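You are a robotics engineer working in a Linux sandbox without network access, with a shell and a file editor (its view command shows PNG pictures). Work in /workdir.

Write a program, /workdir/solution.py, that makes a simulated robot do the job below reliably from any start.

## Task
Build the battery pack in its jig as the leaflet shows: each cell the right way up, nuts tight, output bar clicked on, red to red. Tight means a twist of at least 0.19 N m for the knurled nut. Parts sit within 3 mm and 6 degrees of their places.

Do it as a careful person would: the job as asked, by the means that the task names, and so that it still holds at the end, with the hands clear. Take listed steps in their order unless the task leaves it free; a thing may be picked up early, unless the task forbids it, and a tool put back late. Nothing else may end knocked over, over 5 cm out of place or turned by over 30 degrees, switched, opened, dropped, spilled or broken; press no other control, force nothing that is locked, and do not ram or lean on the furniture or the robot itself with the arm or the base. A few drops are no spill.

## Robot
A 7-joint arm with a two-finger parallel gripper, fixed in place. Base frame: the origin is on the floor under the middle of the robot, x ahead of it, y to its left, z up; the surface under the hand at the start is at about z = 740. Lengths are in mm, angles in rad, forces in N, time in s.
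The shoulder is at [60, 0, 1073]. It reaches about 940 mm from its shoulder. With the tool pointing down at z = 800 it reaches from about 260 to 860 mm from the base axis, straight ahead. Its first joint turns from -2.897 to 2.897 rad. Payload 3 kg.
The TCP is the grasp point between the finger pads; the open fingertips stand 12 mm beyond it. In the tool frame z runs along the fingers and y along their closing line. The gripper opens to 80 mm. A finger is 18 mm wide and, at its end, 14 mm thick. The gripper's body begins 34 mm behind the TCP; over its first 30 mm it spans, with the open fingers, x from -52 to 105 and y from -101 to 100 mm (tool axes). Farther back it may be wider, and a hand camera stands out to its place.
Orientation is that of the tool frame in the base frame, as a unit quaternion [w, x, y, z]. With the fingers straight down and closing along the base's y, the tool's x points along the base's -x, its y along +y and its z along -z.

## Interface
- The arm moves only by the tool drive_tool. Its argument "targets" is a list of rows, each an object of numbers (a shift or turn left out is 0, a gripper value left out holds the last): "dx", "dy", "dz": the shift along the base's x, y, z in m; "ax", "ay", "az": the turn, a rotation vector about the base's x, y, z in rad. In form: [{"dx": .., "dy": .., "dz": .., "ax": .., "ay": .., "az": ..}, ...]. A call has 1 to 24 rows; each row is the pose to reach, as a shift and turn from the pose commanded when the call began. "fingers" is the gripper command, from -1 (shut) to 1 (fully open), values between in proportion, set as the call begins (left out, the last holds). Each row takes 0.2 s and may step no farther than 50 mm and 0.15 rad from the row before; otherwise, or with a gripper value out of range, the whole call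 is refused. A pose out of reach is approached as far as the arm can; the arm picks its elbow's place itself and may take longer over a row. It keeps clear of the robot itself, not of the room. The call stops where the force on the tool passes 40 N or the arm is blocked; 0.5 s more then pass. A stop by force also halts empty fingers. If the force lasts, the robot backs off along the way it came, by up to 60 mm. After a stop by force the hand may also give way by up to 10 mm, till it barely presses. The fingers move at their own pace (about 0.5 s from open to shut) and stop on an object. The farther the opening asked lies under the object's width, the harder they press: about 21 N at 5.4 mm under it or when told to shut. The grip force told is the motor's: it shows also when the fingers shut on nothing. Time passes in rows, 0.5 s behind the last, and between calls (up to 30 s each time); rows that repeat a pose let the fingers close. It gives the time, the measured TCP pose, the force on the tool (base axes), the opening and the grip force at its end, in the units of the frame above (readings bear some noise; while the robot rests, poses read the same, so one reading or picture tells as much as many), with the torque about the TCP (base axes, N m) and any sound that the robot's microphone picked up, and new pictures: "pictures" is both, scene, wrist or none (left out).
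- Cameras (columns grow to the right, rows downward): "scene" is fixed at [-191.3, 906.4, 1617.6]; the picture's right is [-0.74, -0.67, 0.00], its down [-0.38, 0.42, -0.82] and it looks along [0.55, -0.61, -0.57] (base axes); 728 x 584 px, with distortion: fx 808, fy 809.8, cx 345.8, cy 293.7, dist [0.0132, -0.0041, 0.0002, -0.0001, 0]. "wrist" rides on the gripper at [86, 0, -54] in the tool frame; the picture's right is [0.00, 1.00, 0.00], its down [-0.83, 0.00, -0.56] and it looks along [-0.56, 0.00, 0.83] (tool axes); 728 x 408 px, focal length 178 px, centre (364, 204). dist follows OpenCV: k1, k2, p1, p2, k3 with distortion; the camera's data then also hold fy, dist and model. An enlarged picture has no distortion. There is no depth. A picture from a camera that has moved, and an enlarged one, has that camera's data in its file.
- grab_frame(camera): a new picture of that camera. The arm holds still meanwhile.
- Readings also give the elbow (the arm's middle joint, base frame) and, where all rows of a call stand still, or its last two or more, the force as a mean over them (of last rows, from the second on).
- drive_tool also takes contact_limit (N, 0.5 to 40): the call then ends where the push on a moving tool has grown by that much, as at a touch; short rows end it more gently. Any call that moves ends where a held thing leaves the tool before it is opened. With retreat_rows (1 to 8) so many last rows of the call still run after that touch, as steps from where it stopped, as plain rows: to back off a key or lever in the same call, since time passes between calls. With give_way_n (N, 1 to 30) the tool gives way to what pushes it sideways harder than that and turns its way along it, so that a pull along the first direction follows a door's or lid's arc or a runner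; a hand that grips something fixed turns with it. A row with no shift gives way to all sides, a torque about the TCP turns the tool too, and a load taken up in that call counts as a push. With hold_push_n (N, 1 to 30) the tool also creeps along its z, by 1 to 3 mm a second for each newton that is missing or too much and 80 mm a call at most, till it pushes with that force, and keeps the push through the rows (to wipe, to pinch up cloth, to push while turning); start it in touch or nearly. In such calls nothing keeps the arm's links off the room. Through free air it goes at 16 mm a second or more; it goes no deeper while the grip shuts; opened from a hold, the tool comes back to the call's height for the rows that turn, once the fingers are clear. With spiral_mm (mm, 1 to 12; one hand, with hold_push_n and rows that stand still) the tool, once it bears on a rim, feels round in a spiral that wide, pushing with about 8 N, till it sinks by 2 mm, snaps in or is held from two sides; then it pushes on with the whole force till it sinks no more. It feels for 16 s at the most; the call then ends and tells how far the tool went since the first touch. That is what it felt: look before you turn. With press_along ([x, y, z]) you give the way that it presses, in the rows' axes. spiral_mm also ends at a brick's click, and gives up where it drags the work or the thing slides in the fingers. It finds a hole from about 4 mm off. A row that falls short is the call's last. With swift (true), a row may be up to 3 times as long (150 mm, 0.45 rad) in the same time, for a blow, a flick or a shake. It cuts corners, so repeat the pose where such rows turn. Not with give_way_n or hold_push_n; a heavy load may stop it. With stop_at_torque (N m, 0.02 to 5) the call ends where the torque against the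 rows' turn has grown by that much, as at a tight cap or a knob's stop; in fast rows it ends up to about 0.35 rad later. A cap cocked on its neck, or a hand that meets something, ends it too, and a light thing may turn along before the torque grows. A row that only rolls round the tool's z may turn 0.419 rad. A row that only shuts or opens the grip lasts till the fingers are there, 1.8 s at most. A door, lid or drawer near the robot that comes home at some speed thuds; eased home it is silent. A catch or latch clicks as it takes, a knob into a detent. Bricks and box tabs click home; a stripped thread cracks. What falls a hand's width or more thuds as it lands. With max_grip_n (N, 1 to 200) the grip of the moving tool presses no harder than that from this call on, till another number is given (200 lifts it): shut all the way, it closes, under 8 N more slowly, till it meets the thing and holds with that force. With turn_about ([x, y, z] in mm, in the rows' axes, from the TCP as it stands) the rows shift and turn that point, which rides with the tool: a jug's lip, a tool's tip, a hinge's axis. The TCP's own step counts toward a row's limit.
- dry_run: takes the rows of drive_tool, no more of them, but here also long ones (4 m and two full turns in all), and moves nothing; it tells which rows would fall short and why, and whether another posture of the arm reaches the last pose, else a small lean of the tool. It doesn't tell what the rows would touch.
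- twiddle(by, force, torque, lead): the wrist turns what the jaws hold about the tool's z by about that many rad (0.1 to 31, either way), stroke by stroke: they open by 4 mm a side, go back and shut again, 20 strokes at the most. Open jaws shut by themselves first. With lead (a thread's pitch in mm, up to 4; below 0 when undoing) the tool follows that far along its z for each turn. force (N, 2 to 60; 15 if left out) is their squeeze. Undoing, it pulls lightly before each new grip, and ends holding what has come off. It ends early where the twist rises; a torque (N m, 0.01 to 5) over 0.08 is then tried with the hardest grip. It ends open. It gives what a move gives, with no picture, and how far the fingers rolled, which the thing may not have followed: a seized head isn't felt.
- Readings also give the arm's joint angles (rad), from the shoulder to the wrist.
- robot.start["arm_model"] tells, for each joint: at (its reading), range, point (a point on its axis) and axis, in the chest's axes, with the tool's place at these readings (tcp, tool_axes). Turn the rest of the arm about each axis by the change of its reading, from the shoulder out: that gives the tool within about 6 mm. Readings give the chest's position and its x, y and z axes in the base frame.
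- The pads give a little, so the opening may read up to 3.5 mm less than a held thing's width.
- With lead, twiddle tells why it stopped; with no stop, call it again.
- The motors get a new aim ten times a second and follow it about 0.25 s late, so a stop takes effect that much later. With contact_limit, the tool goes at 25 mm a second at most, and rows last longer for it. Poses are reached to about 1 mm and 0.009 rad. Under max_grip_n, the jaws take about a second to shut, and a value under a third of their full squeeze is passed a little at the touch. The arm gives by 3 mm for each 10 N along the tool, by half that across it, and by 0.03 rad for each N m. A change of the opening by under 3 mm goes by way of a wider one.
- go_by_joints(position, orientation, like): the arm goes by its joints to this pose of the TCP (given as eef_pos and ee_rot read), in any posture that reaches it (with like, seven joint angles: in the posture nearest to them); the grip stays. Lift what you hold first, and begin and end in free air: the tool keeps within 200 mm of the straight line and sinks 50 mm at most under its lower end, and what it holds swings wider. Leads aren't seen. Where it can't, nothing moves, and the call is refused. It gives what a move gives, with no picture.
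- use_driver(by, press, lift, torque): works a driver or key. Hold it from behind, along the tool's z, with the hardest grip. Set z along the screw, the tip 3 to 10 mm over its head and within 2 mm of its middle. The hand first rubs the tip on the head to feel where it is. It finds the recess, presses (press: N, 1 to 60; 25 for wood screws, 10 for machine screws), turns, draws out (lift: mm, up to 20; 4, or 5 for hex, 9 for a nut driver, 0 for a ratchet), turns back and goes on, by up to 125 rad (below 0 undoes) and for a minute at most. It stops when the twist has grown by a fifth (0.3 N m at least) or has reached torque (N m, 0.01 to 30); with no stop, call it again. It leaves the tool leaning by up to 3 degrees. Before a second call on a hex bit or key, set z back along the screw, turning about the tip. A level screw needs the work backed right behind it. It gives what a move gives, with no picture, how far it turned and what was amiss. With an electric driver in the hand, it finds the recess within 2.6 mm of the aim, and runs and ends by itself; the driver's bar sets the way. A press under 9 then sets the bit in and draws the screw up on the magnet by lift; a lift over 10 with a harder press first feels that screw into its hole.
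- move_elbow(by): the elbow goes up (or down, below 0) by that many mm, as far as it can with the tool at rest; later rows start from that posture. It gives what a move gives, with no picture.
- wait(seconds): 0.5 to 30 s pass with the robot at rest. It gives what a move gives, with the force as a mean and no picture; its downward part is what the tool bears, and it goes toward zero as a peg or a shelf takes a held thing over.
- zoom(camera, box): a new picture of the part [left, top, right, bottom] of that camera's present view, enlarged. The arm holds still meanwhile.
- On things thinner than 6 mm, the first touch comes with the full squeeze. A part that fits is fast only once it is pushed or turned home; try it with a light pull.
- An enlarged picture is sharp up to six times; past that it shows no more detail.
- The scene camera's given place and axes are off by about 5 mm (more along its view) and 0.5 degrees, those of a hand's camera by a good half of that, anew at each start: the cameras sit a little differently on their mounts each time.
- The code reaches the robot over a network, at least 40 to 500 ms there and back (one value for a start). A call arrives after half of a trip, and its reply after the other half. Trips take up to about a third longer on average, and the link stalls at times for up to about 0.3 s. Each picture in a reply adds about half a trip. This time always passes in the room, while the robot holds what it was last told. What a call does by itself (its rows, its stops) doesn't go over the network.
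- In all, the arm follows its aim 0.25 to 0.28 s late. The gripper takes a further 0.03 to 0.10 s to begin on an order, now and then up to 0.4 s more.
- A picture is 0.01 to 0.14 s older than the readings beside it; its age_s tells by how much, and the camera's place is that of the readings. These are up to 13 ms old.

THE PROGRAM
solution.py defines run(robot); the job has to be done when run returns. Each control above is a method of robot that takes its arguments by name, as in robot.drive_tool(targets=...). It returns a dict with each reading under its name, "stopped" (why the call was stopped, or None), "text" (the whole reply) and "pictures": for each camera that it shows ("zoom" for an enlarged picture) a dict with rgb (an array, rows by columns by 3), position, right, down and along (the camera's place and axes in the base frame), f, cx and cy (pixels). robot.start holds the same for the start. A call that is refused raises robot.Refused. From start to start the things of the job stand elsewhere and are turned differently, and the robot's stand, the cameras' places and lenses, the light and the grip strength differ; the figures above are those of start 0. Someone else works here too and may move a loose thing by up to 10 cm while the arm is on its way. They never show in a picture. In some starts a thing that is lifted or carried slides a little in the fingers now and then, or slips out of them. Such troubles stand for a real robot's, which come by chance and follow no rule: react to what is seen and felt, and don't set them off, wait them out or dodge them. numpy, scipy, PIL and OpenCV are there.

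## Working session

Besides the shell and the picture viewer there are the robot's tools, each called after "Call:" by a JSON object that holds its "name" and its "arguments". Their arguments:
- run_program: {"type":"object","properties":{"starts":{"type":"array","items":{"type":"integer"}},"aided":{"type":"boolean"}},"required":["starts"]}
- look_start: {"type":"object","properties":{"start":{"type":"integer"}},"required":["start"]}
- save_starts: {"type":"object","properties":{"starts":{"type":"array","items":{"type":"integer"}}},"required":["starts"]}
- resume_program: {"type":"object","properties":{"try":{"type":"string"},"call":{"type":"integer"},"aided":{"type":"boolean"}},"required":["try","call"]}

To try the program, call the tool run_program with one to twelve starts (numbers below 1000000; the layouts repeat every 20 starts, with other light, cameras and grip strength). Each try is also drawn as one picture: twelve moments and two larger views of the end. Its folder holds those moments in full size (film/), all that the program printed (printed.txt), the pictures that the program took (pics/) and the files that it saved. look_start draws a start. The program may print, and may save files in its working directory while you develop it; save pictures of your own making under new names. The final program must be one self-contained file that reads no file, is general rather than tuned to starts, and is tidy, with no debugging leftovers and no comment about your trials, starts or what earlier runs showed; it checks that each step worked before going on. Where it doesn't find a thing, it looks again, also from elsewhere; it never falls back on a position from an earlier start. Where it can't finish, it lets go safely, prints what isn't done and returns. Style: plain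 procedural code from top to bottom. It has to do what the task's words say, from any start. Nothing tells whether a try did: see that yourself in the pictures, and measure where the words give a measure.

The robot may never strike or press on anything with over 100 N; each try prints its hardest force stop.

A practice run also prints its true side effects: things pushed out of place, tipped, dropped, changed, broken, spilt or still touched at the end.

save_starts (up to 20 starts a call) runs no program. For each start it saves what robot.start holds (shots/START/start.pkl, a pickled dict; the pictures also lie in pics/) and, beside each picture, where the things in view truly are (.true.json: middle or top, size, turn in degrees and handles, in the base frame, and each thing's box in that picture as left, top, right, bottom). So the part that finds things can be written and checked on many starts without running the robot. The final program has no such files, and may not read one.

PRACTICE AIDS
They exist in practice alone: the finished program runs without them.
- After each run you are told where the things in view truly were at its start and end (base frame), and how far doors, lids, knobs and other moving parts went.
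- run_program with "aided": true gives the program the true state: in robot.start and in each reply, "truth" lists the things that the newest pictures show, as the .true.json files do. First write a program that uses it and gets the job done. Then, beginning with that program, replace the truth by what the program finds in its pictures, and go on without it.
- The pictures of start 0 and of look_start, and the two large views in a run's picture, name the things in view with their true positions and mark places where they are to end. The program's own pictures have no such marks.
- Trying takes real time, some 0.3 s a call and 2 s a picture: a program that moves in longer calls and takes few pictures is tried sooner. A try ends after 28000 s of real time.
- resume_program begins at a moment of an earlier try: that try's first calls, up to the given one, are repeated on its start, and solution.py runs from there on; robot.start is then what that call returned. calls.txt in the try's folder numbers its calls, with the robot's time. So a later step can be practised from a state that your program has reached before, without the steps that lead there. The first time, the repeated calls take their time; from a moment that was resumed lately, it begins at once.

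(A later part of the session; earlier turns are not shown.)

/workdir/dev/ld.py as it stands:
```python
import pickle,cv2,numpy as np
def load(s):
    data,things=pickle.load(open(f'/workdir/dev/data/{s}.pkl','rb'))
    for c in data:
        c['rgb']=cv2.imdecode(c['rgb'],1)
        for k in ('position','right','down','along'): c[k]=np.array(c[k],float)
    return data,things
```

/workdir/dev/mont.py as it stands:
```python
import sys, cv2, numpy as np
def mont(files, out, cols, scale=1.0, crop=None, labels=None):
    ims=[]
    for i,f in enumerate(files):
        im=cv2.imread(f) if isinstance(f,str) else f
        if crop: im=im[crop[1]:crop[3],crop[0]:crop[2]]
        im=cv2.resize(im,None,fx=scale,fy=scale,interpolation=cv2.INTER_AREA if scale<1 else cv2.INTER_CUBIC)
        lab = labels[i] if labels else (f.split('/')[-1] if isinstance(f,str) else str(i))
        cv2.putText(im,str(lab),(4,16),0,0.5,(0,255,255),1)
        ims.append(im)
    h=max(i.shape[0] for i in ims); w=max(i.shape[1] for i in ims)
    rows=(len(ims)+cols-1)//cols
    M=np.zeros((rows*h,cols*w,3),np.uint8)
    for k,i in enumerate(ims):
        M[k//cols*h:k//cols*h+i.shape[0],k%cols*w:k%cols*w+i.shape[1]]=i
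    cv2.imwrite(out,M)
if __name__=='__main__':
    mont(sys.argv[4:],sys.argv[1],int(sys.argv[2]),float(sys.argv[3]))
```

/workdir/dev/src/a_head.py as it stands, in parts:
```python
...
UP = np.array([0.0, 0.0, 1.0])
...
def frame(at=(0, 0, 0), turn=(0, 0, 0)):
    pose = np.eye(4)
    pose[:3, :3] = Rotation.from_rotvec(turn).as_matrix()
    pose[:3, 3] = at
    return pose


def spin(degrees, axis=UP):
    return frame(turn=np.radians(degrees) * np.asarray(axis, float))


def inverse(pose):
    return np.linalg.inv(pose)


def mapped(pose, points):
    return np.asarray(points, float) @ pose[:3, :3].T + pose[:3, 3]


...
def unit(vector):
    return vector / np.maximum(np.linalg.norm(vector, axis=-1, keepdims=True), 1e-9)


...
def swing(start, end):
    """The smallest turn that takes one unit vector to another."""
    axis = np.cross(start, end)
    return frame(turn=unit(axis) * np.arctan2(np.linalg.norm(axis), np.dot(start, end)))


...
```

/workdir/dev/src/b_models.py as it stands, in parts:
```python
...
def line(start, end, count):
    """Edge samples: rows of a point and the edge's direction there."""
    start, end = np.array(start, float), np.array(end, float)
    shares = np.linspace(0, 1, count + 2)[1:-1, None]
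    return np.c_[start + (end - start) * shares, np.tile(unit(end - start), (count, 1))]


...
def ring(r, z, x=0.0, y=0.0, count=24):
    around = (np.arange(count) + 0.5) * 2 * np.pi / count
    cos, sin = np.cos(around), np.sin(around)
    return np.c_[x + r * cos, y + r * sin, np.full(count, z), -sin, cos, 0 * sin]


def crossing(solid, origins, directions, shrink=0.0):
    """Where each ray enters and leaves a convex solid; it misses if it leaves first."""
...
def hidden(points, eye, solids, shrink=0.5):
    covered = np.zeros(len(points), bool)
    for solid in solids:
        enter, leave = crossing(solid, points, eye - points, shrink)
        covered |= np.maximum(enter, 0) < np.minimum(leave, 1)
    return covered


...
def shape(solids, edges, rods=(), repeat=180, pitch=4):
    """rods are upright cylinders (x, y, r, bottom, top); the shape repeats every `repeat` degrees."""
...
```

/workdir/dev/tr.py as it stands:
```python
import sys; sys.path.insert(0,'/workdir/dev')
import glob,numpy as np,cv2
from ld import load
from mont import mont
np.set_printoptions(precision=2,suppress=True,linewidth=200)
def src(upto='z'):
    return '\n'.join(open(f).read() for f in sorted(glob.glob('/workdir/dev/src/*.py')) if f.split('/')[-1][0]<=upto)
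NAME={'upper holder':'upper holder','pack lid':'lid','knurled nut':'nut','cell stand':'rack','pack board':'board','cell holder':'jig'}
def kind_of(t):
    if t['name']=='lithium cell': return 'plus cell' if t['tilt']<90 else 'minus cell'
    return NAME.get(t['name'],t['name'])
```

```bash
cd /workdir; cat > dev/src/c_vision.py <<'E'

# ---------------------------------------------------------------- finding things in pictures

# Colour once the picture is balanced on the table, tolerance in tint, tolerance in brightness.
PALETTE = {"table": ((110, 128, 118), 0.06, 0.7), "white": ((175, 175, 177), 0.08, 0.45),
           "metal": ((150, 151, 155), 0.075, 0.6), "beige": ((128, 125, 115), 0.055, 0.45),
           "wood": ((136, 115, 89), 0.12, 0.5), "slate": ((72, 74, 82), 0.13, 0.45),
           "black": ((32, 32, 33), 0.2, 0.6), "red": ((146, 44, 42), 0.35, 0.7),
           "orange": ((163, 84, 32), 0.25, 0.7), "yellow": ((150, 122, 33), 0.28, 0.9),
           "brass": ((130, 100, 32), 0.35, 1.0), "blue": ((41, 68, 129), 0.3, 0.8),
           "teal": ((32, 90, 82), 0.4, 0.9)}


def tint(rgb):
    logs = np.log(np.asarray(rgb, np.float32) + 8)
    return np.stack([logs[..., 0] - logs[..., 1], logs[..., 2] - logs[..., 1], logs.max(-1)], -1)


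def camera_pose(picture):
    pose = frame(picture["position"])
    axes = np.c_[picture["right"], picture["down"], picture["along"]]
    pose[:3, :3] = Rotation.from_matrix(axes).as_matrix()
    return pose


def make_view(picture, pose, gain):
    rgb = picture["rgb"].astype(np.float32)
    return {"pose": pose, "f": picture["f"], "centre": np.array([picture["cx"], picture["cy"]]) - 0.5,
            "size": np.array(rgb.shape[1::-1]), "maps": {}, "blockers": [],
            "tint": tint(cv2.GaussianBlur(rgb, (0, 0), 0.6) * gain),
            "smooth": cv2.GaussianBlur(np.sqrt(rgb * gain * 255), (0, 0), 0.9)}


def pixels(view, points):
    local = mapped(inverse(view["pose"]), points)
    return local[..., :2] / np.maximum(local[..., 2:], 1) * view["f"] + view["centre"]


def framed(view, spots, border=0):
    return ((spots >= border) & (spots <= view["size"] - 1 - border)).all(-1)


def colour_at(view, colour, points):
    """How much each point looks like the colour (0 to 1), and whether it is in the picture."""
    name = colour.split()[-1]
    if name not in view["maps"]:
        rgb, tint_room, light_room = PALETTE[name]
        off = (((view["tint"] - tint(rgb)) / np.float32([tint_room, tint_room, light_room])) ** 2).sum(-1)
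        view["maps"][name] = 1 / (1 + off ** 3)
    spots = pixels(view, points)
    inside = framed(view, spots)
    column, row = np.moveaxis((spots * inside[..., None] + 0.5).astype(int), -1, 0)
    value = view["maps"][name][row, column]
    return (value if colour == name else 1 - value) * inside, inside


def looks(kind, facing):
    """Sample points by colour for the thing seen from a direction, with a halo of other colour."""
    model, key = SHAPES[kind], tuple(np.round(facing * 5))
    if key not in model["looks"]:
        span, axes = model["span"], swing(UP, unit(facing + 1e-6))
        pitch = min(span, 0.3 * np.sqrt(span) + 12 + span / 3) / 12
        grid = np.mgrid[-span - 9:span + 9:pitch, -span - 9:span + 9:pitch].reshape(2, -1).T
        origins = mapped(axes, np.c_[grid, np.full(len(grid), span)]) + model["middle"]
        spans = np.array([crossing(solid, origins, -axes[:3, 2]) for solid in model["solids"]])
        depths = np.where(spans[:, 0] < spans[:, 1], spans[:, 0], np.inf)
        depth, hit = depths.min(0), np.isfinite(depths.min(0))
        colours = np.array([solid["colour"] or "" for solid in model["solids"]], object)[depths.argmin(0)]
        gap, nearest = cKDTree(grid[hit]).query(grid)
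        halo = (gap > 2.5) & (gap < 3.5 + 1.5 * pitch)
        rim = [name for name in colours[hit][nearest[halo]] if name]
        colours[halo] = "not " + max(set(rim), key=rim.count)
        depth[halo] = depth[hit][nearest[halo]] + 2
        groups = []
        for name in sorted(set(colours[hit | halo]) - {""}):
            chosen = np.flatnonzero((hit | halo) & (colours == name))
            weight = np.sqrt(len(chosen))
            chosen = np.random.default_rng(0).permutation(chosen)[:int(4 * weight)]
            groups.append((name, origins[chosen] - depth[chosen, None] * axes[:3, 2], weight))
        model["looks"][key] = groups
    return model["looks"][key]


def likeness(views, kind, poses, facing=UP):
    """How well the colours agree with each pose (0 to 1): the mean of the two best views."""
    groups = looks(kind, facing)
    clouds = [points @ poses[:, :3, :3].transpose(0, 2, 1) + poses[:, None, :3, 3] for _, points, _ in groups]
    scores = []
    for view in views:
        total, seen, weights = 0, 0, sum(weight for _, _, weight in groups)
        for (colour, _, weight), cloud in zip(groups, clouds):
            value, inside = colour_at(view, colour, cloud)
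            total = total + weight * np.log(0.03 + value.sum(1) / np.maximum(inside.sum(1), 1))
            seen = seen + weight * inside.mean(1)
        needed = 0.3 if kind == "leaflet" else 0.8
        scores.append(np.exp(total / weights) * np.minimum(1, seen / weights / needed) ** 2)
    return np.sort(scores, axis=0)[-2:].mean(0)


def nudged(pose, pivot, steps):
    """The pose after each row of steps: a shift and a turn about the pivot."""
    moves = np.tile(np.eye(4), (len(steps), 1, 1))
    moves[:, :3, :3] = Rotation.from_rotvec(steps[:, 3:]).as_matrix()
    moves[:, :3, 3] = pivot + steps[:, :3] - moves[:, :3, :3] @ pivot
    return moves @ pose


def climb(views, kind, pose, spread, facing=UP, axes=np.eye(3), rounds=5):
    """Improves a pose by colour; spread tells how far to search along and about the axes."""
    pivot = mapped(pose, np.vstack([points for _, points, _ in looks(kind, facing)]).mean(0))
    random, mean, spread = np.random.default_rng(0), np.zeros(6), np.array(spread, float)
    both = np.kron(np.eye(2), axes.T)
    for _ in range(rounds):
        steps = mean + random.normal(size=(120, 6)) * spread
        scores = likeness(views, kind, nudged(pose, pivot, steps @ both), facing)
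        best = steps[np.argsort(scores)[-10:]]
        mean, spread = best.mean(0), 0.65 * best.std(0) + 0.3 * spread
    pose = nudged(pose, pivot, mean[None] @ both)
    return likeness(views, kind, pose, facing)[0], pose[0]


def hunt(views, kind, rest, centre, extent, most):
    """Searches a square for the thing resting as `rest` at any heading; gives (score, pose) pairs."""
    model, facing = SHAPES[kind], rest[2, :3]
    groups = looks(kind, facing)
    colour, points, _ = max((group for group in groups if not group[0].startswith("not")), key=lambda g: g[2])
    points = mapped(rest, points)
    size = np.linalg.norm(points[:, :2] - points[:, :2].mean(0), axis=1).max()
    pitch = np.clip(size / 9, 3.5, 22)
    rest = frame((*-points[:, :2].mean(0), 0)) @ rest
    grid = np.mgrid[-extent:extent:pitch, -extent:extent:pitch].reshape(2, -1).T + centre[:2]
    core = ring(min(size / 2, 11) if size < 100 else 40, points[:, 2].mean(), count=8)[:, :3]
    probes = np.c_[grid, np.zeros(len(grid))][:, None] + core
    hints = np.sort([colour_at(view, colour, probes)[0].mean(1) for view in views], axis=0)[-2:].mean(0)
    order = np.argsort(-hints)[:1200]
    grid = grid[order[hints[order] > 0.2]]
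    if not len(grid):
        return []
    repeat = model["repeat"] if facing[2] > 0.99 else 360
    headings = np.arange(0, repeat or 1, 15)
    if kind == "leaflet":
        headings = np.arange(-50, 51, 10)
    poses = np.repeat([[spin(heading) @ rest for heading in headings]], len(grid), axis=0)
    poses[..., :2, 3] += grid[:, None]
    poses = poses.reshape(-1, 4, 4)
    scores = np.concatenate([likeness(views, kind, part, facing)
                             for part in np.array_split(poses, len(poses) // 2000 + 1)])
    spots, found = np.repeat(grid, len(headings), axis=0), []
    while len(found) < most and scores.max() > 0.3:
        best = scores.argmax()
        spread = [pitch / 2, pitch / 2, 0 if kind in ("jig", "rack", "board", "leaflet") else 4, 0, 0, 0.1]
        found.append(climb(views, kind, poses[best], spread, facing))
        scores[np.linalg.norm(spots - spots[best], axis=1) < max(15, 0.6 * size)] = 0
    return found


def edge_equations(view, kind, pose, reach, pivot):
    """For each visible edge sample: how it moves with the pose, and how far off the picture's edge is."""
    model, eye = SHAPES[kind], view["pose"][:3, 3]
    own_eye, samples = mapped(inverse(pose), eye), [model["edges"]]
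    for x, y, r, bottom, top in model["rods"]:
        toward = own_eye[:2] - (x, y)
        half = np.arccos(min(1, r / np.linalg.norm(toward)))
        for side in np.arctan2(toward[1], toward[0]) + np.array([half, -half]):
            spot = x + r * np.cos(side), y + r * np.sin(side)
            samples.append(line((*spot, bottom), (*spot, top), 8))
    samples = np.vstack(samples)
    points = mapped(pose, samples[:, :3])
    spots = pixels(view, points)
    visible = framed(view, spots, 4) & ~hidden(samples[:, :3], own_eye, model["solids"])
    for place, solids in view["blockers"]:
        back = inverse(place)
        visible &= ~hidden(mapped(back, points), mapped(back, eye), solids, -0.7)
    if visible.sum() < 6:
        return np.zeros((0, 6)), np.zeros(0), np.zeros(0, bool), 1.0
    points, spots = points[visible], spots[visible]
    along = unit(pixels(view, points + 0.1 * samples[visible, 3:] @ pose[:3, :3].T) - spots)
    across = along[:, ::-1] * (-1, 1)
    scale = view["f"] / ((points - eye) @ view["pose"][:3, 2])
    room = max(2.0, reach * np.median(scale))
    steps = np.arange(-room - 1.5, room + 1.6, 0.5)
    lanes = spots[:, None] + across[:, None] * steps[:, None]
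    profile = sum(cv2.remap(view["smooth"], (lanes + along[:, None] * shift).astype(np.float32), None,
                            cv2.INTER_LINEAR, borderMode=cv2.BORDER_REPLICATE) for shift in (-1.5, 0, 1.5))
    slope = np.linalg.norm(profile[:, 2:] - profile[:, :-2], axis=2) / 3
    before, here, after, steps = slope[:, :-2], slope[:, 1:-1], slope[:, 2:], steps[2:-2]
    merit = np.minimum(here, 14) * ((here >= after) & (here > before)) * np.exp(-1.4 * (steps / room) ** 2)
    pick = np.arange(len(spots)), merit.argmax(1)
    bend = np.minimum(before[pick] - 2 * here[pick] + after[pick], -1e-6)
    offsets = steps[pick[1]] + np.clip(0.25 * (before[pick] - after[pick]) / bend, -0.5, 0.5)
    depthward = ((spots - view["centre"]) * across).sum(1) / view["f"]
    pull = np.c_[across, -depthward] @ view["pose"][:3, :3].T * scale[:, None]
    found = (merit[pick] > 0) & (here[pick] > 2.5)
    return np.c_[pull, np.cross(points - pivot, pull)], offsets, found, np.median(scale)


def robust_step(rows, offsets, tolerance, stiffness, drift):
    """Least squares that discounts outliers, with a spring holding the answer near a prior."""
    step = np.zeros(len(drift))
    for loosen in (3, 2, 1.3, 1, 1):
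        weights = 1 / (1 + ((rows @ step - offsets) / (tolerance * loosen)) ** 2) / tolerance ** 2
        weighted = rows.T * weights / 8
        step = np.linalg.solve(weighted @ rows + stiffness, weighted @ offsets - stiffness @ drift)
    return step


def fit(views, kind, pose, leeway, axes=np.eye(3), reaches=(4, 3, 2, 1.4, 1, 0.7, 0.5)):
    """Fits the thing's edges to the pictures; gives the share of edges that agree, and the pose.

    leeway tells how far the answer is expected to lie from the given pose, along and about the axes.
    """
    both = np.kron(np.eye(2), axes)
    stiffness, drift = both @ np.diag(np.array(leeway, float) ** -2) @ both.T, np.zeros(6)
    anchor = SHAPES[kind]["edges"][:, :3].mean(0)
    for reach in reaches:
        pivot = mapped(pose, anchor)
        parts = [edge_equations(view, kind, pose, reach, pivot) for view in views]
        rows, offsets, found = (np.concatenate([part[k] for part in parts]) for k in range(3))
        tolerance = np.concatenate([np.full(len(part[1]), max(0.5, reach * part[3] / 6)) for part in parts])
        step = robust_step(rows[found], offsets[found], tolerance[found], stiffness, drift)
        pose, drift = nudged(pose, pivot, step[None])[0], drift + step
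    agree = found & (abs(rows @ step - offsets) < 2.2 * tolerance)
    return agree.sum() / max(len(agree), 30), pose

E
cat > dev/t_hunt.py <<'E'
import sys,time; sys.path.insert(0,'dev')
from tr import *
exec(src('c'))
COUNT={'plus cell':4,'minus cell':4,'nut':2}
REST={'lid':14,'plus cell':3,'minus cell':5,'rack':0,'jig':0,'board':0,'leaflet':0}
out={}
for s in map(int,sys.argv[1:]):
    data,things=load(s)
    g=np.array(PALETTE['table'][0],np.float32)/np.median(np.vstack([c['rgb'].reshape(-1,3) for c in data[:3]]),0).astype(np.float32)
    V=[make_view(c,camera_pose(c),g) for c in data[:3]]
    line_='';t0=time.time();out[s]={}
    for k in SHAPES:
        F=sorted(hunt(V,k,frame((0,0,740+REST.get(k,3))),np.array([620,100]),620 if k!='leaflet' else 520,COUNT.get(k,1)+2),key=lambda f:-f[0])
        out[s][k]=F
        T=[t for t in things if kind_of(t)==k]
        o=[]
        for sc,p in F[:COUNT.get(k,1)+1]:
            d=min([np.linalg.norm(mapped(p,SHAPES[k]['middle'])[:2]-t['centre'][:2]) for t in T]+[99]) if T else -1
            o.append(f'{sc*100:.0f}'+('' if d<0 else '*' if d>8 else '' if d<4 else '~'))
        line_+=f' {k[:5]}:'+','.join(o)
    print(s,f'{time.time()-t0:.0f}s',line_)
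import pickle; pickle.dump(out,open(f'dev/data/hunt{sys.argv[1]}.p','wb'))
E
export OMP_NUM_THREADS=1 OPENBLAS_NUM_THREADS=1; python3 dev/t_hunt.py 0 1 2 3 4 5 6 7 8 9 > /tmp/a.txt 2>&1 & python3 dev/t_hunt.py 10 11 12 13 14 15 16 17 18 19 > /tmp/b.txt 2>&1; wait; cat /tmp/a.txt /tmp/b.txt
```

```text
0 6s  leafl:79,63 jig:83,38 rack:84,60 board:79,62 lid:99,70* upper:88,63* outpu:68~,35* blue :83,50* red b:68~,49* black:82,64* plus :85,85,83,45*,41* minus:50*,50*,50*,49*,49* nut:99,77*,77*
1 5s  leafl:57,52 jig:83,35 rack:83,64 board:71,61 lid:98~,71* upper:87~,67* outpu:69~,33* blue :83~,47* red b:82,48* black:81~,70* plus :86,82,79,78~,62* minus:62,50*,49*,49*,49* nut:96~,80*,77*
2 5s  leafl:81,58 jig:80,39 rack:84,64 board:69,58 lid:101~,69* upper:82~,69* outpu:70~,34* blue :91~,52* red b:79~,48* black:81~,62* plus :92,85~,85~,81~,45* minus:68~,64~,52*,50*,50* nut:99~,99~,79*
3 5s  leafl:56,54 jig:81,34 rack:84,67 board:68,56 lid:99,70* upper:50~,48* outpu:69,35* blue :89,62* red b:81,47* black:85,51* plus :85,78,77,70,50* minus:66~,63~,62~,60~,50* nut:99,98,81*
4 6s  leafl:73,62 jig:80,35 rack:87,68 board:78,61 lid:89,68* upper:91,70* outpu:66~,31* blue :42,37* red b:80~,46* black:81,60* plus :75,73,72,41*,38* minus:61~,58,56~,50*,49* nut:75*,74*,74*
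5 6s  leafl:75,72 jig:82,37 rack:86,64 board:71,63 lid:101,70* upper:89,65* outpu:69,37* blue :90,51* red b:88,50* black:87,64* plus :90,88,85,80,47* minus:72,70,69,68,50* nut:98,97,77*
6 5s  leafl:72,67 jig:83,35 rack:89,63 board:78,60 lid:100,72* upper:89,66* outpu:70,48* blue : red b:48*,45* black:85,64* plus :86,78,74,45~,44* minus:71,62,49*,49*,49* nut:98,95,80*
7 6s  leafl:75,73 jig:68,38 rack:86,62 board:71,60 lid:100,71* upper:85,68* outpu:61 blue :85,50* red b:78,47* black:81,60* plus :86,73,72,49*,45* minus:62,62,59,50*,49* nut:101,100,77*
8 6s  leafl:68,55 jig:84,40 rack:84,67 board:71,62 lid:101,70* upper:89,66* outpu:71,44* blue :90,52* red b:80,47* black:84,68* plus :90,89,84,82,48* minus:68,65,63,61,49* nut:97,95,82*
9 5s  leafl:72,70 jig:82,41 rack:84,70 board:67,61 lid:100,72* upper:90,70* outpu:60 blue :89,50* red b:48*,46* black:60*,59* plus :84,82,80,45*,44* minus:68,66,64,64,50* nut:97,80*,80*
10 6s  leafl:73,72 jig:83,39 rack:74,62 board:77,68 lid:101~,71* upper:46,39* outpu:66~,36* blue :90~,50* red b:86,47* black:61*,59* plus :91,80~,75~,50*,43~ minus:66~,60~,50*,50*,50* nut:97,81*,78*
11 5s  leafl:77,65 jig:83,35 rack:86,62 board:81,66 lid:101~,70* upper:85~,68* outpu:67~,33* blue :40,32* red b:81,50* black:82~,59* plus :84,83~,78~,75~,49* minus:50*,50*,50*,49*,49* nut:81*,80*,79*
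12 6s  leafl:74,66 jig:82,33 rack:87,63 board:76,62 lid:102~,70* upper:90~,69* outpu:74~,38* blue :48 red b:85,48* black:85,65* plus :87,82~,76~,52*,51* minus:67~,66~,66~,65~,50* nut:101~,101,81*
13 6s  leafl:73,60 jig:84,37 rack:88,63 board:78,60 lid:98,70* upper:87*,70* outpu:69,44* blue :54,46* red b:51,49* black:75,67* plus :83,81~,77,76~,48* minus:68~,67~,64,50*,50* nut:93,79*,76*
14 6s  leafl:74,69 jig:80,34 rack:84,61 board:73,66 lid:97,73* upper:88,65* outpu:60,39* blue : red b:47*,45* black:76,65* plus :86~,82~,80,45*,43* minus:54*,50*,49*,49*,49* nut:97,78*,77*
15 6s  leafl:76,65 jig:83,36 rack:86,61 board:80,63 lid:102,70* upper:84~,70* outpu:71,39* blue :91,50* red b:48*,46* black:59*,56* plus :86,85~,78,50*,43* minus:69~,66~,66,50*,50* nut:101,80*,77*
16 6s  leafl:74,72 jig:84,36 rack:89,70 board:75,66 lid:102,72* upper:92,66* outpu:64,38* blue :89,50* red b:82,47* black:84,62* plus :85,84,45*,45*,44 minus:67,65,63,50*,50* nut:101,99,78*
17 6s  leafl:69*,62* jig:85,32* rack:89,70* board:77,59* lid:101,70* upper:88,66* outpu:69,45* blue :80,59* red b:79,48* black:63*,61* plus :89,61*,57*,48*,42* minus:66,66,62,50*,50* nut:100,81*,80*
18 5s  leafl:75,59 jig:82,37 rack:85,63 board:77,65 lid:101,70* upper:91~,67* outpu:67,35* blue :88,51* red b:47*,45* black:82~,63* plus :82,81,77,49*,47* minus:68,68,67,66~,50* nut:98,81*,79*
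19 5s  leafl:76,62 jig:78,37 rack:82,63 board:74,64 lid:100,68* upper:92,73* outpu:69,32* blue :44,42* red b:49*,47* black:86,62* plus :88,81,77,46*,45~ minus:66,66,64,63,50* nut:101,97,80*
```

```bash
cd /workdir; ls; ls dev dev/src; cat dev/src/a_head.py dev/src/b_models.py
```

```text
dev
pics
runs
shots
solution.py
start0
dev:
base.py
cal1.npy
cal1.py
cal2.py
collect_motion.py
data
eng.py
f_black.png
f_blue.png
f_cellm.png
f_cellp.png
f_lid.png
f_nut.png
f_out.png
f_red.png
f_upper.png
fin_a.png
fin_b.png
geo.py
geo2.py
ld.py
m1.png
m2.png
m3.png
mont.py
src
t_hunt.py
tr.py
util.py

dev/src:
a_head.py
b_models.py
c_vision.py
"""Builds the battery pack in its jig: cells, upper holder, bus bars, lid, nuts, output bar.

Lengths are in mm. A pose is a 4 x 4 matrix in the base frame. Every part has its origin in the
middle of its foot, with z up; the jig has its x axis pointing to the red post.
"""
import cv2
import numpy as np
from scipy.spatial import ConvexHull, cKDTree
from scipy.spatial.transform import Rotation

UP = np.array([0.0, 0.0, 1.0])
SHOULDER = np.array([60.0, 0.0, 1073.0])


# ---------------------------------------------------------------- geometry

def frame(at=(0, 0, 0), turn=(0, 0, 0)):
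    pose = np.eye(4)
    pose[:3, :3] = Rotation.from_rotvec(turn).as_matrix()
    pose[:3, 3] = at
    return pose


def spin(degrees, axis=UP):
    return frame(turn=np.radians(degrees) * np.asarray(axis, float))


def inverse(pose):
    return np.linalg.inv(pose)


def mapped(pose, points):
    return np.asarray(points, float) @ pose[:3, :3].T + pose[:3, 3]


def raised(pose, by):
    return frame((0, 0, by)) @ pose


def unit(vector):
    return vector / np.maximum(np.linalg.norm(vector, axis=-1, keepdims=True), 1e-9)


def turn_between(start, end):
    return Rotation.from_matrix(end[:3, :3] @ start[:3, :3].T).as_rotvec()


def swing(start, end):
    """The smallest turn that takes one unit vector to another."""
    axis = np.cross(start, end)
    return frame(turn=unit(axis) * np.arctan2(np.linalg.norm(axis), np.dot(start, end)))


def angle(first, second):
    return np.degrees(np.arccos(np.clip(np.dot(first, second), -1, 1)))


def apart(first, second):
    """The distance of two poses seen from above."""
    return np.linalg.norm(first[:2, 3] - second[:2, 3])


def bearing(point):
    return np.degrees(np.arctan2(point[1] - SHOULDER[1], point[0] - SHOULDER[0]))


def radius(point):
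    return np.linalg.norm(point[:2] - SHOULDER[:2])


def polar(distance, degrees, z):
    return mapped(spin(degrees), [distance, 0, z]) + [*SHOULDER[:2], 0]


def hand_pose(at, yaw, lean=0.0):
    """Fingers down, the camera trailing the heading yaw; lean points the fingers along it."""
    return frame(at) @ spin(yaw) @ spin(180 - lean, (0, 1, 0))


# ---------------------------------------------------------------- shapes of the things

def rectangle(half_x, half_y, x=0.0, y=0.0):
    return [(x - half_x, y - half_y), (x + half_x, y - half_y),
            (x + half_x, y + half_y), (x - half_x, y + half_y)]


def circle(r, x=0.0, y=0.0):
    around = np.radians(np.arange(0, 360, 22.5))
    return np.c_[x + r * np.cos(around), y + r * np.sin(around)]


def hull(corners, colour=None):
    corners = np.asarray(corners, float)
    planes = np.unique(ConvexHull(corners).equations.round(6), axis=0)
    return {"planes": planes, "corners": corners, "colour": colour}


def block(outline, bottom, top, colour=None):
    return hull([(*corner, z) for corner in outline for z in (bottom, top)], colour)


def mark(outline, z, colour=None):
    return block(outline, z - 0.1, z + 0.1, colour)


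def line(start, end, count):
    """Edge samples: rows of a point and the edge's direction there."""
    start, end = np.array(start, float), np.array(end, float)
    shares = np.linspace(0, 1, count + 2)[1:-1, None]
    return np.c_[start + (end - start) * shares, np.tile(unit(end - start), (count, 1))]


def loop(outline, z, pitch):
    sides = zip(outline, [*outline[1:], outline[0]])
    return np.vstack([line((*a, z), (*b, z), max(2, int(np.hypot(*np.subtract(b, a)) / pitch)))
                      for a, b in sides])


def ring(r, z, x=0.0, y=0.0, count=24):
    around = (np.arange(count) + 0.5) * 2 * np.pi / count
    cos, sin = np.cos(around), np.sin(around)
    return np.c_[x + r * cos, y + r * sin, np.full(count, z), -sin, cos, 0 * sin]


def crossing(solid, origins, directions, shrink=0.0):
    """Where each ray enters and leaves a convex solid; it misses if it leaves first."""
    normals, offsets = solid["planes"][:, :3], solid["planes"][:, 3]
    rate = np.broadcast_to(directions @ normals.T, (len(origins), len(normals)))
    reach = -(origins @ normals.T + offsets + shrink) / np.where(abs(rate) < 1e-9, 1e-9, rate)
    entering = rate <= -1e-9
    return np.where(entering, reach, -np.inf).max(1), np.where(entering, np.inf, reach).min(1)


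def hidden(points, eye, solids, shrink=0.5):
    covered = np.zeros(len(points), bool)
    for solid in solids:
        enter, leave = crossing(solid, points, eye - points, shrink)
        covered |= np.maximum(enter, 0) < np.minimum(leave, 1)
    return covered


def surface(solids, pitch):
    """Points spread over the solids' faces, for judging clearances."""
    clouds = []
    for solid in solids:
        corners = solid["corners"]
        for a, b, c in corners[ConvexHull(corners).simplices]:
            steps = int(max(np.linalg.norm([b - a, c - a, c - b], axis=1)) / pitch * 1.5) + 1
            u, v = np.mgrid[:steps + 1, :steps + 1].reshape(2, -1, 1) / steps
            clouds.append((a + u * (b - a) + v * (c - a))[(u + v)[:, 0] < 1.001])
    cloud = np.vstack([solid["corners"] for solid in solids] + clouds)
    return cloud[np.unique(np.round(cloud / pitch * 1.5), axis=0, return_index=True)[1]]


def shape(solids, edges, rods=(), repeat=180, pitch=4):
    """rods are upright cylinders (x, y, r, bottom, top); the shape repeats every `repeat` degrees."""
    corners = np.vstack([solid["corners"] for solid in solids])
    middle = (corners.min(0) + corners.max(0)) / 2
    return {"solids": solids, "edges": np.vstack(edges), "rods": rods, "repeat": repeat,
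            "corners": corners, "middle": middle, "cloud": surface(solids, pitch), "looks": {},
            "span": np.linalg.norm(corners - middle, axis=1).max(), "height": corners[:, 2].max()}


HOLES = [(x, y) for x in (40.5, 13.5, -13.5, -40.5) for y in (21, -21)]
STUDS = (-82, 82)
PINS = (-40.5, 0, 40.5)
EARS = [(96, -11), (96, 11), (90, 17), (-90, 17), (-96, 11), (-96, -11), (-90, -17), (90, -17)]
HALF_PLATE = [(57, -36), (57, -17), (90, -17), (96, -11), (96, 11), (90, 17), (57, 17), (57, 36)]
PLATE = HALF_PLATE + [(-x, -y) for x, y in HALF_PLATE]


def jig_shape():
    solids = [block(rectangle(111, 51), 0, 5, "white"), block(rectangle(57, 36), 5, 27, "slate")]
    solids += [mark(circle(12, x, y), 27) for x, y in HOLES]
    for x, colour in zip(STUDS, ("black", "red")):
        solids += [block(rectangle(19.5, 17, np.sign(x) * 76.5), 5, 15, colour),
                   block(circle(7, x), 15, 66, colour), block(circle(3, x), 66, 105.4)]
    edges = [loop(rectangle(57, 36), 27, 6)] + [ring(12, 27, x, y) for x, y in HOLES]
    rods = [(x, 0, 3, 72, 100) for x in STUDS] + [(x, 0, 6.9, 30, 62) for x in STUDS]
    return shape(solids, edges, rods, repeat=360)


def cell_shape(plus_up):
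    if plus_up:
        solids = [block(circle(10.5), 0, 65, "teal"), block(circle(10.5), 65, 69.5, "red"),
                  block(circle(4.8), 69.5, 70, "metal")]
        edges = [ring(10.0, 69.5, count=36), ring(4.8, 69.5)]
    else:
        solids = [block(circle(10.5), 0, 70, "teal"), mark(circle(8.8), 70, "metal")]
        edges = [ring(10.0, 70, count=36), ring(8.8, 70, count=36)]
    return shape(solids, edges, [(0, 0, 10.45, 16, 42), (0, 0, 10.45, 42, 65)], repeat=0, pitch=3)


def holder_shape():
    solids = [block(rectangle(57, 36), 0, 13, "yellow"), block(EARS, 0, 13, "yellow")]
    solids += [block(rectangle(55, 1.25, 0, y), 13, 18, "yellow") for y in (-34.15, 34.15)]
    solids += [block(rectangle(1, 34, x), 13, 18, "yellow") for x in (-54, -27, 27, 54)]
    solids += [mark(circle(11, x, y), 13, "not yellow") for x, y in HOLES]
    edges = [loop(PLATE, 0, 7), loop(PLATE, 13, 7), loop(rectangle(53.1, 32.9), 18, 7)]
    edges += [line((x, -32, 18), (x, 32, 18), 9) for x in (-28, -26, 26, 28)]
    edges += [ring(11, 13, x, y, 14) for x, y in HOLES] + [ring(3.3, 13, x, 0, 12) for x in STUDS]
    return shape(solids, edges, pitch=3)


def bar_shape(colour):
    half = 25 if colour == "blue" else 11.8
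    solids = [block(rectangle(half, 31.85), 0, 6, colour), block(circle(5.9), 6, 27, "brass")]
    edges = [loop(rectangle(half, 31.85), z, 2.5) for z in (0, 6)] + [ring(4.5, 27, count=16)]
    for y in (-20, 20) * (colour != "blue"):
        solids += [mark(rectangle(5.5, 5.5 if colour == "red" else 1.5, 0, y), 6)]
    return shape(solids, edges, [(0, 0, 5.9, 9, 24)], pitch=3)


def lid_shape():
    solids = [block(rectangle(57, 36), 0, 5, "white"), block(EARS, 0, 5, "white")]
    solids += [mark(circle(7, x), 5, "not white") for x in PINS]
    edges = [loop(PLATE, z, 5) for z in (0, 5)]
    edges += [ring(7, 5, x) for x in PINS] + [ring(3.3, 5, x, 0, 12) for x in STUDS]
    return shape(solids, edges, pitch=3)


def nut_shape():
    solids = [block(circle(12.4), 4, 15, "metal"), block(circle(7), 0, 4), mark(circle(3.35), 15)]
    edges = [ring(11.8, 15, count=40), ring(3.35, 15, count=24), ring(12.4, 4, count=24)]
    return shape(solids, edges, [(0, 0, 12.5, 5, 14)], repeat=0, pitch=3)


def output_shape():
    solids = [block(rectangle(54, 13), 0, 21, "orange"), block(rectangle(8.5, 4.75), 21, 29, "yellow"),
              block(circle(8, 40.5), 21, 22.3, "red"), block(circle(8, -40.5), 21, 22.3, "black")]
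    edges = [line((-48, y, z), (48, y, z), 20) for y in (-13, 13) for z in (0, 21)]
    edges += [line((x, -7, z), (x, 7, z), 6) for x in (-54, 54) for z in (0, 21)]
    edges += [ring(8, 22.3, x) for x in (-40.5, 40.5)] + [loop(rectangle(8.5, 4.75), 28.5, 2)]
    return shape(solids, edges, repeat=360, pitch=3)


def rack_shape():
    holes = [(x, y) for x in (-70.5, -23.5, 23.5, 70.5) for y in (-28, 28)]
    solids = [block(rectangle(92.5, 50), 0, 19, "beige")] + [mark(circle(13, x, y), 19) for x, y in holes]
    edges = [line((-82, y, 19), (82, y, 19), 24) for y in (-50, 50)]
    edges += [line((x, -40, 19), (x, 40, 19), 12) for x in (-92.5, 92.5)]
    return shape(solids, edges, pitch=5)


def board_shape():
    return shape([block(rectangle(125, 110), 0, 6, "wood")], [loop(rectangle(125, 110), 6, 8)], pitch=6)


def leaflet_shape():
    sheet = hull([(x, y, z) for x, z in ((0, 0), (150, 265), (193, 0)) for y in (-210, 210)], "white")
    edges = [line((0, -210, 1), (0, 210, 1), 40)] + [line((0, y, 1), (100, y, 177), 20) for y in (-210, 210)]
    return shape([sheet], edges, repeat=360, pitch=12)


SHAPES = {"leaflet": leaflet_shape(), "jig": jig_shape(), "rack": rack_shape(), "board": board_shape(),
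          "lid": lid_shape(), "upper holder": holder_shape(), "output bar": output_shape(),
          "blue bus bar": bar_shape("blue"), "red bus bar": bar_shape("red"),
          "black bus bar": bar_shape("black"), "plus cell": cell_shape(True),
          "minus cell": cell_shape(False), "nut": nut_shape()}
```

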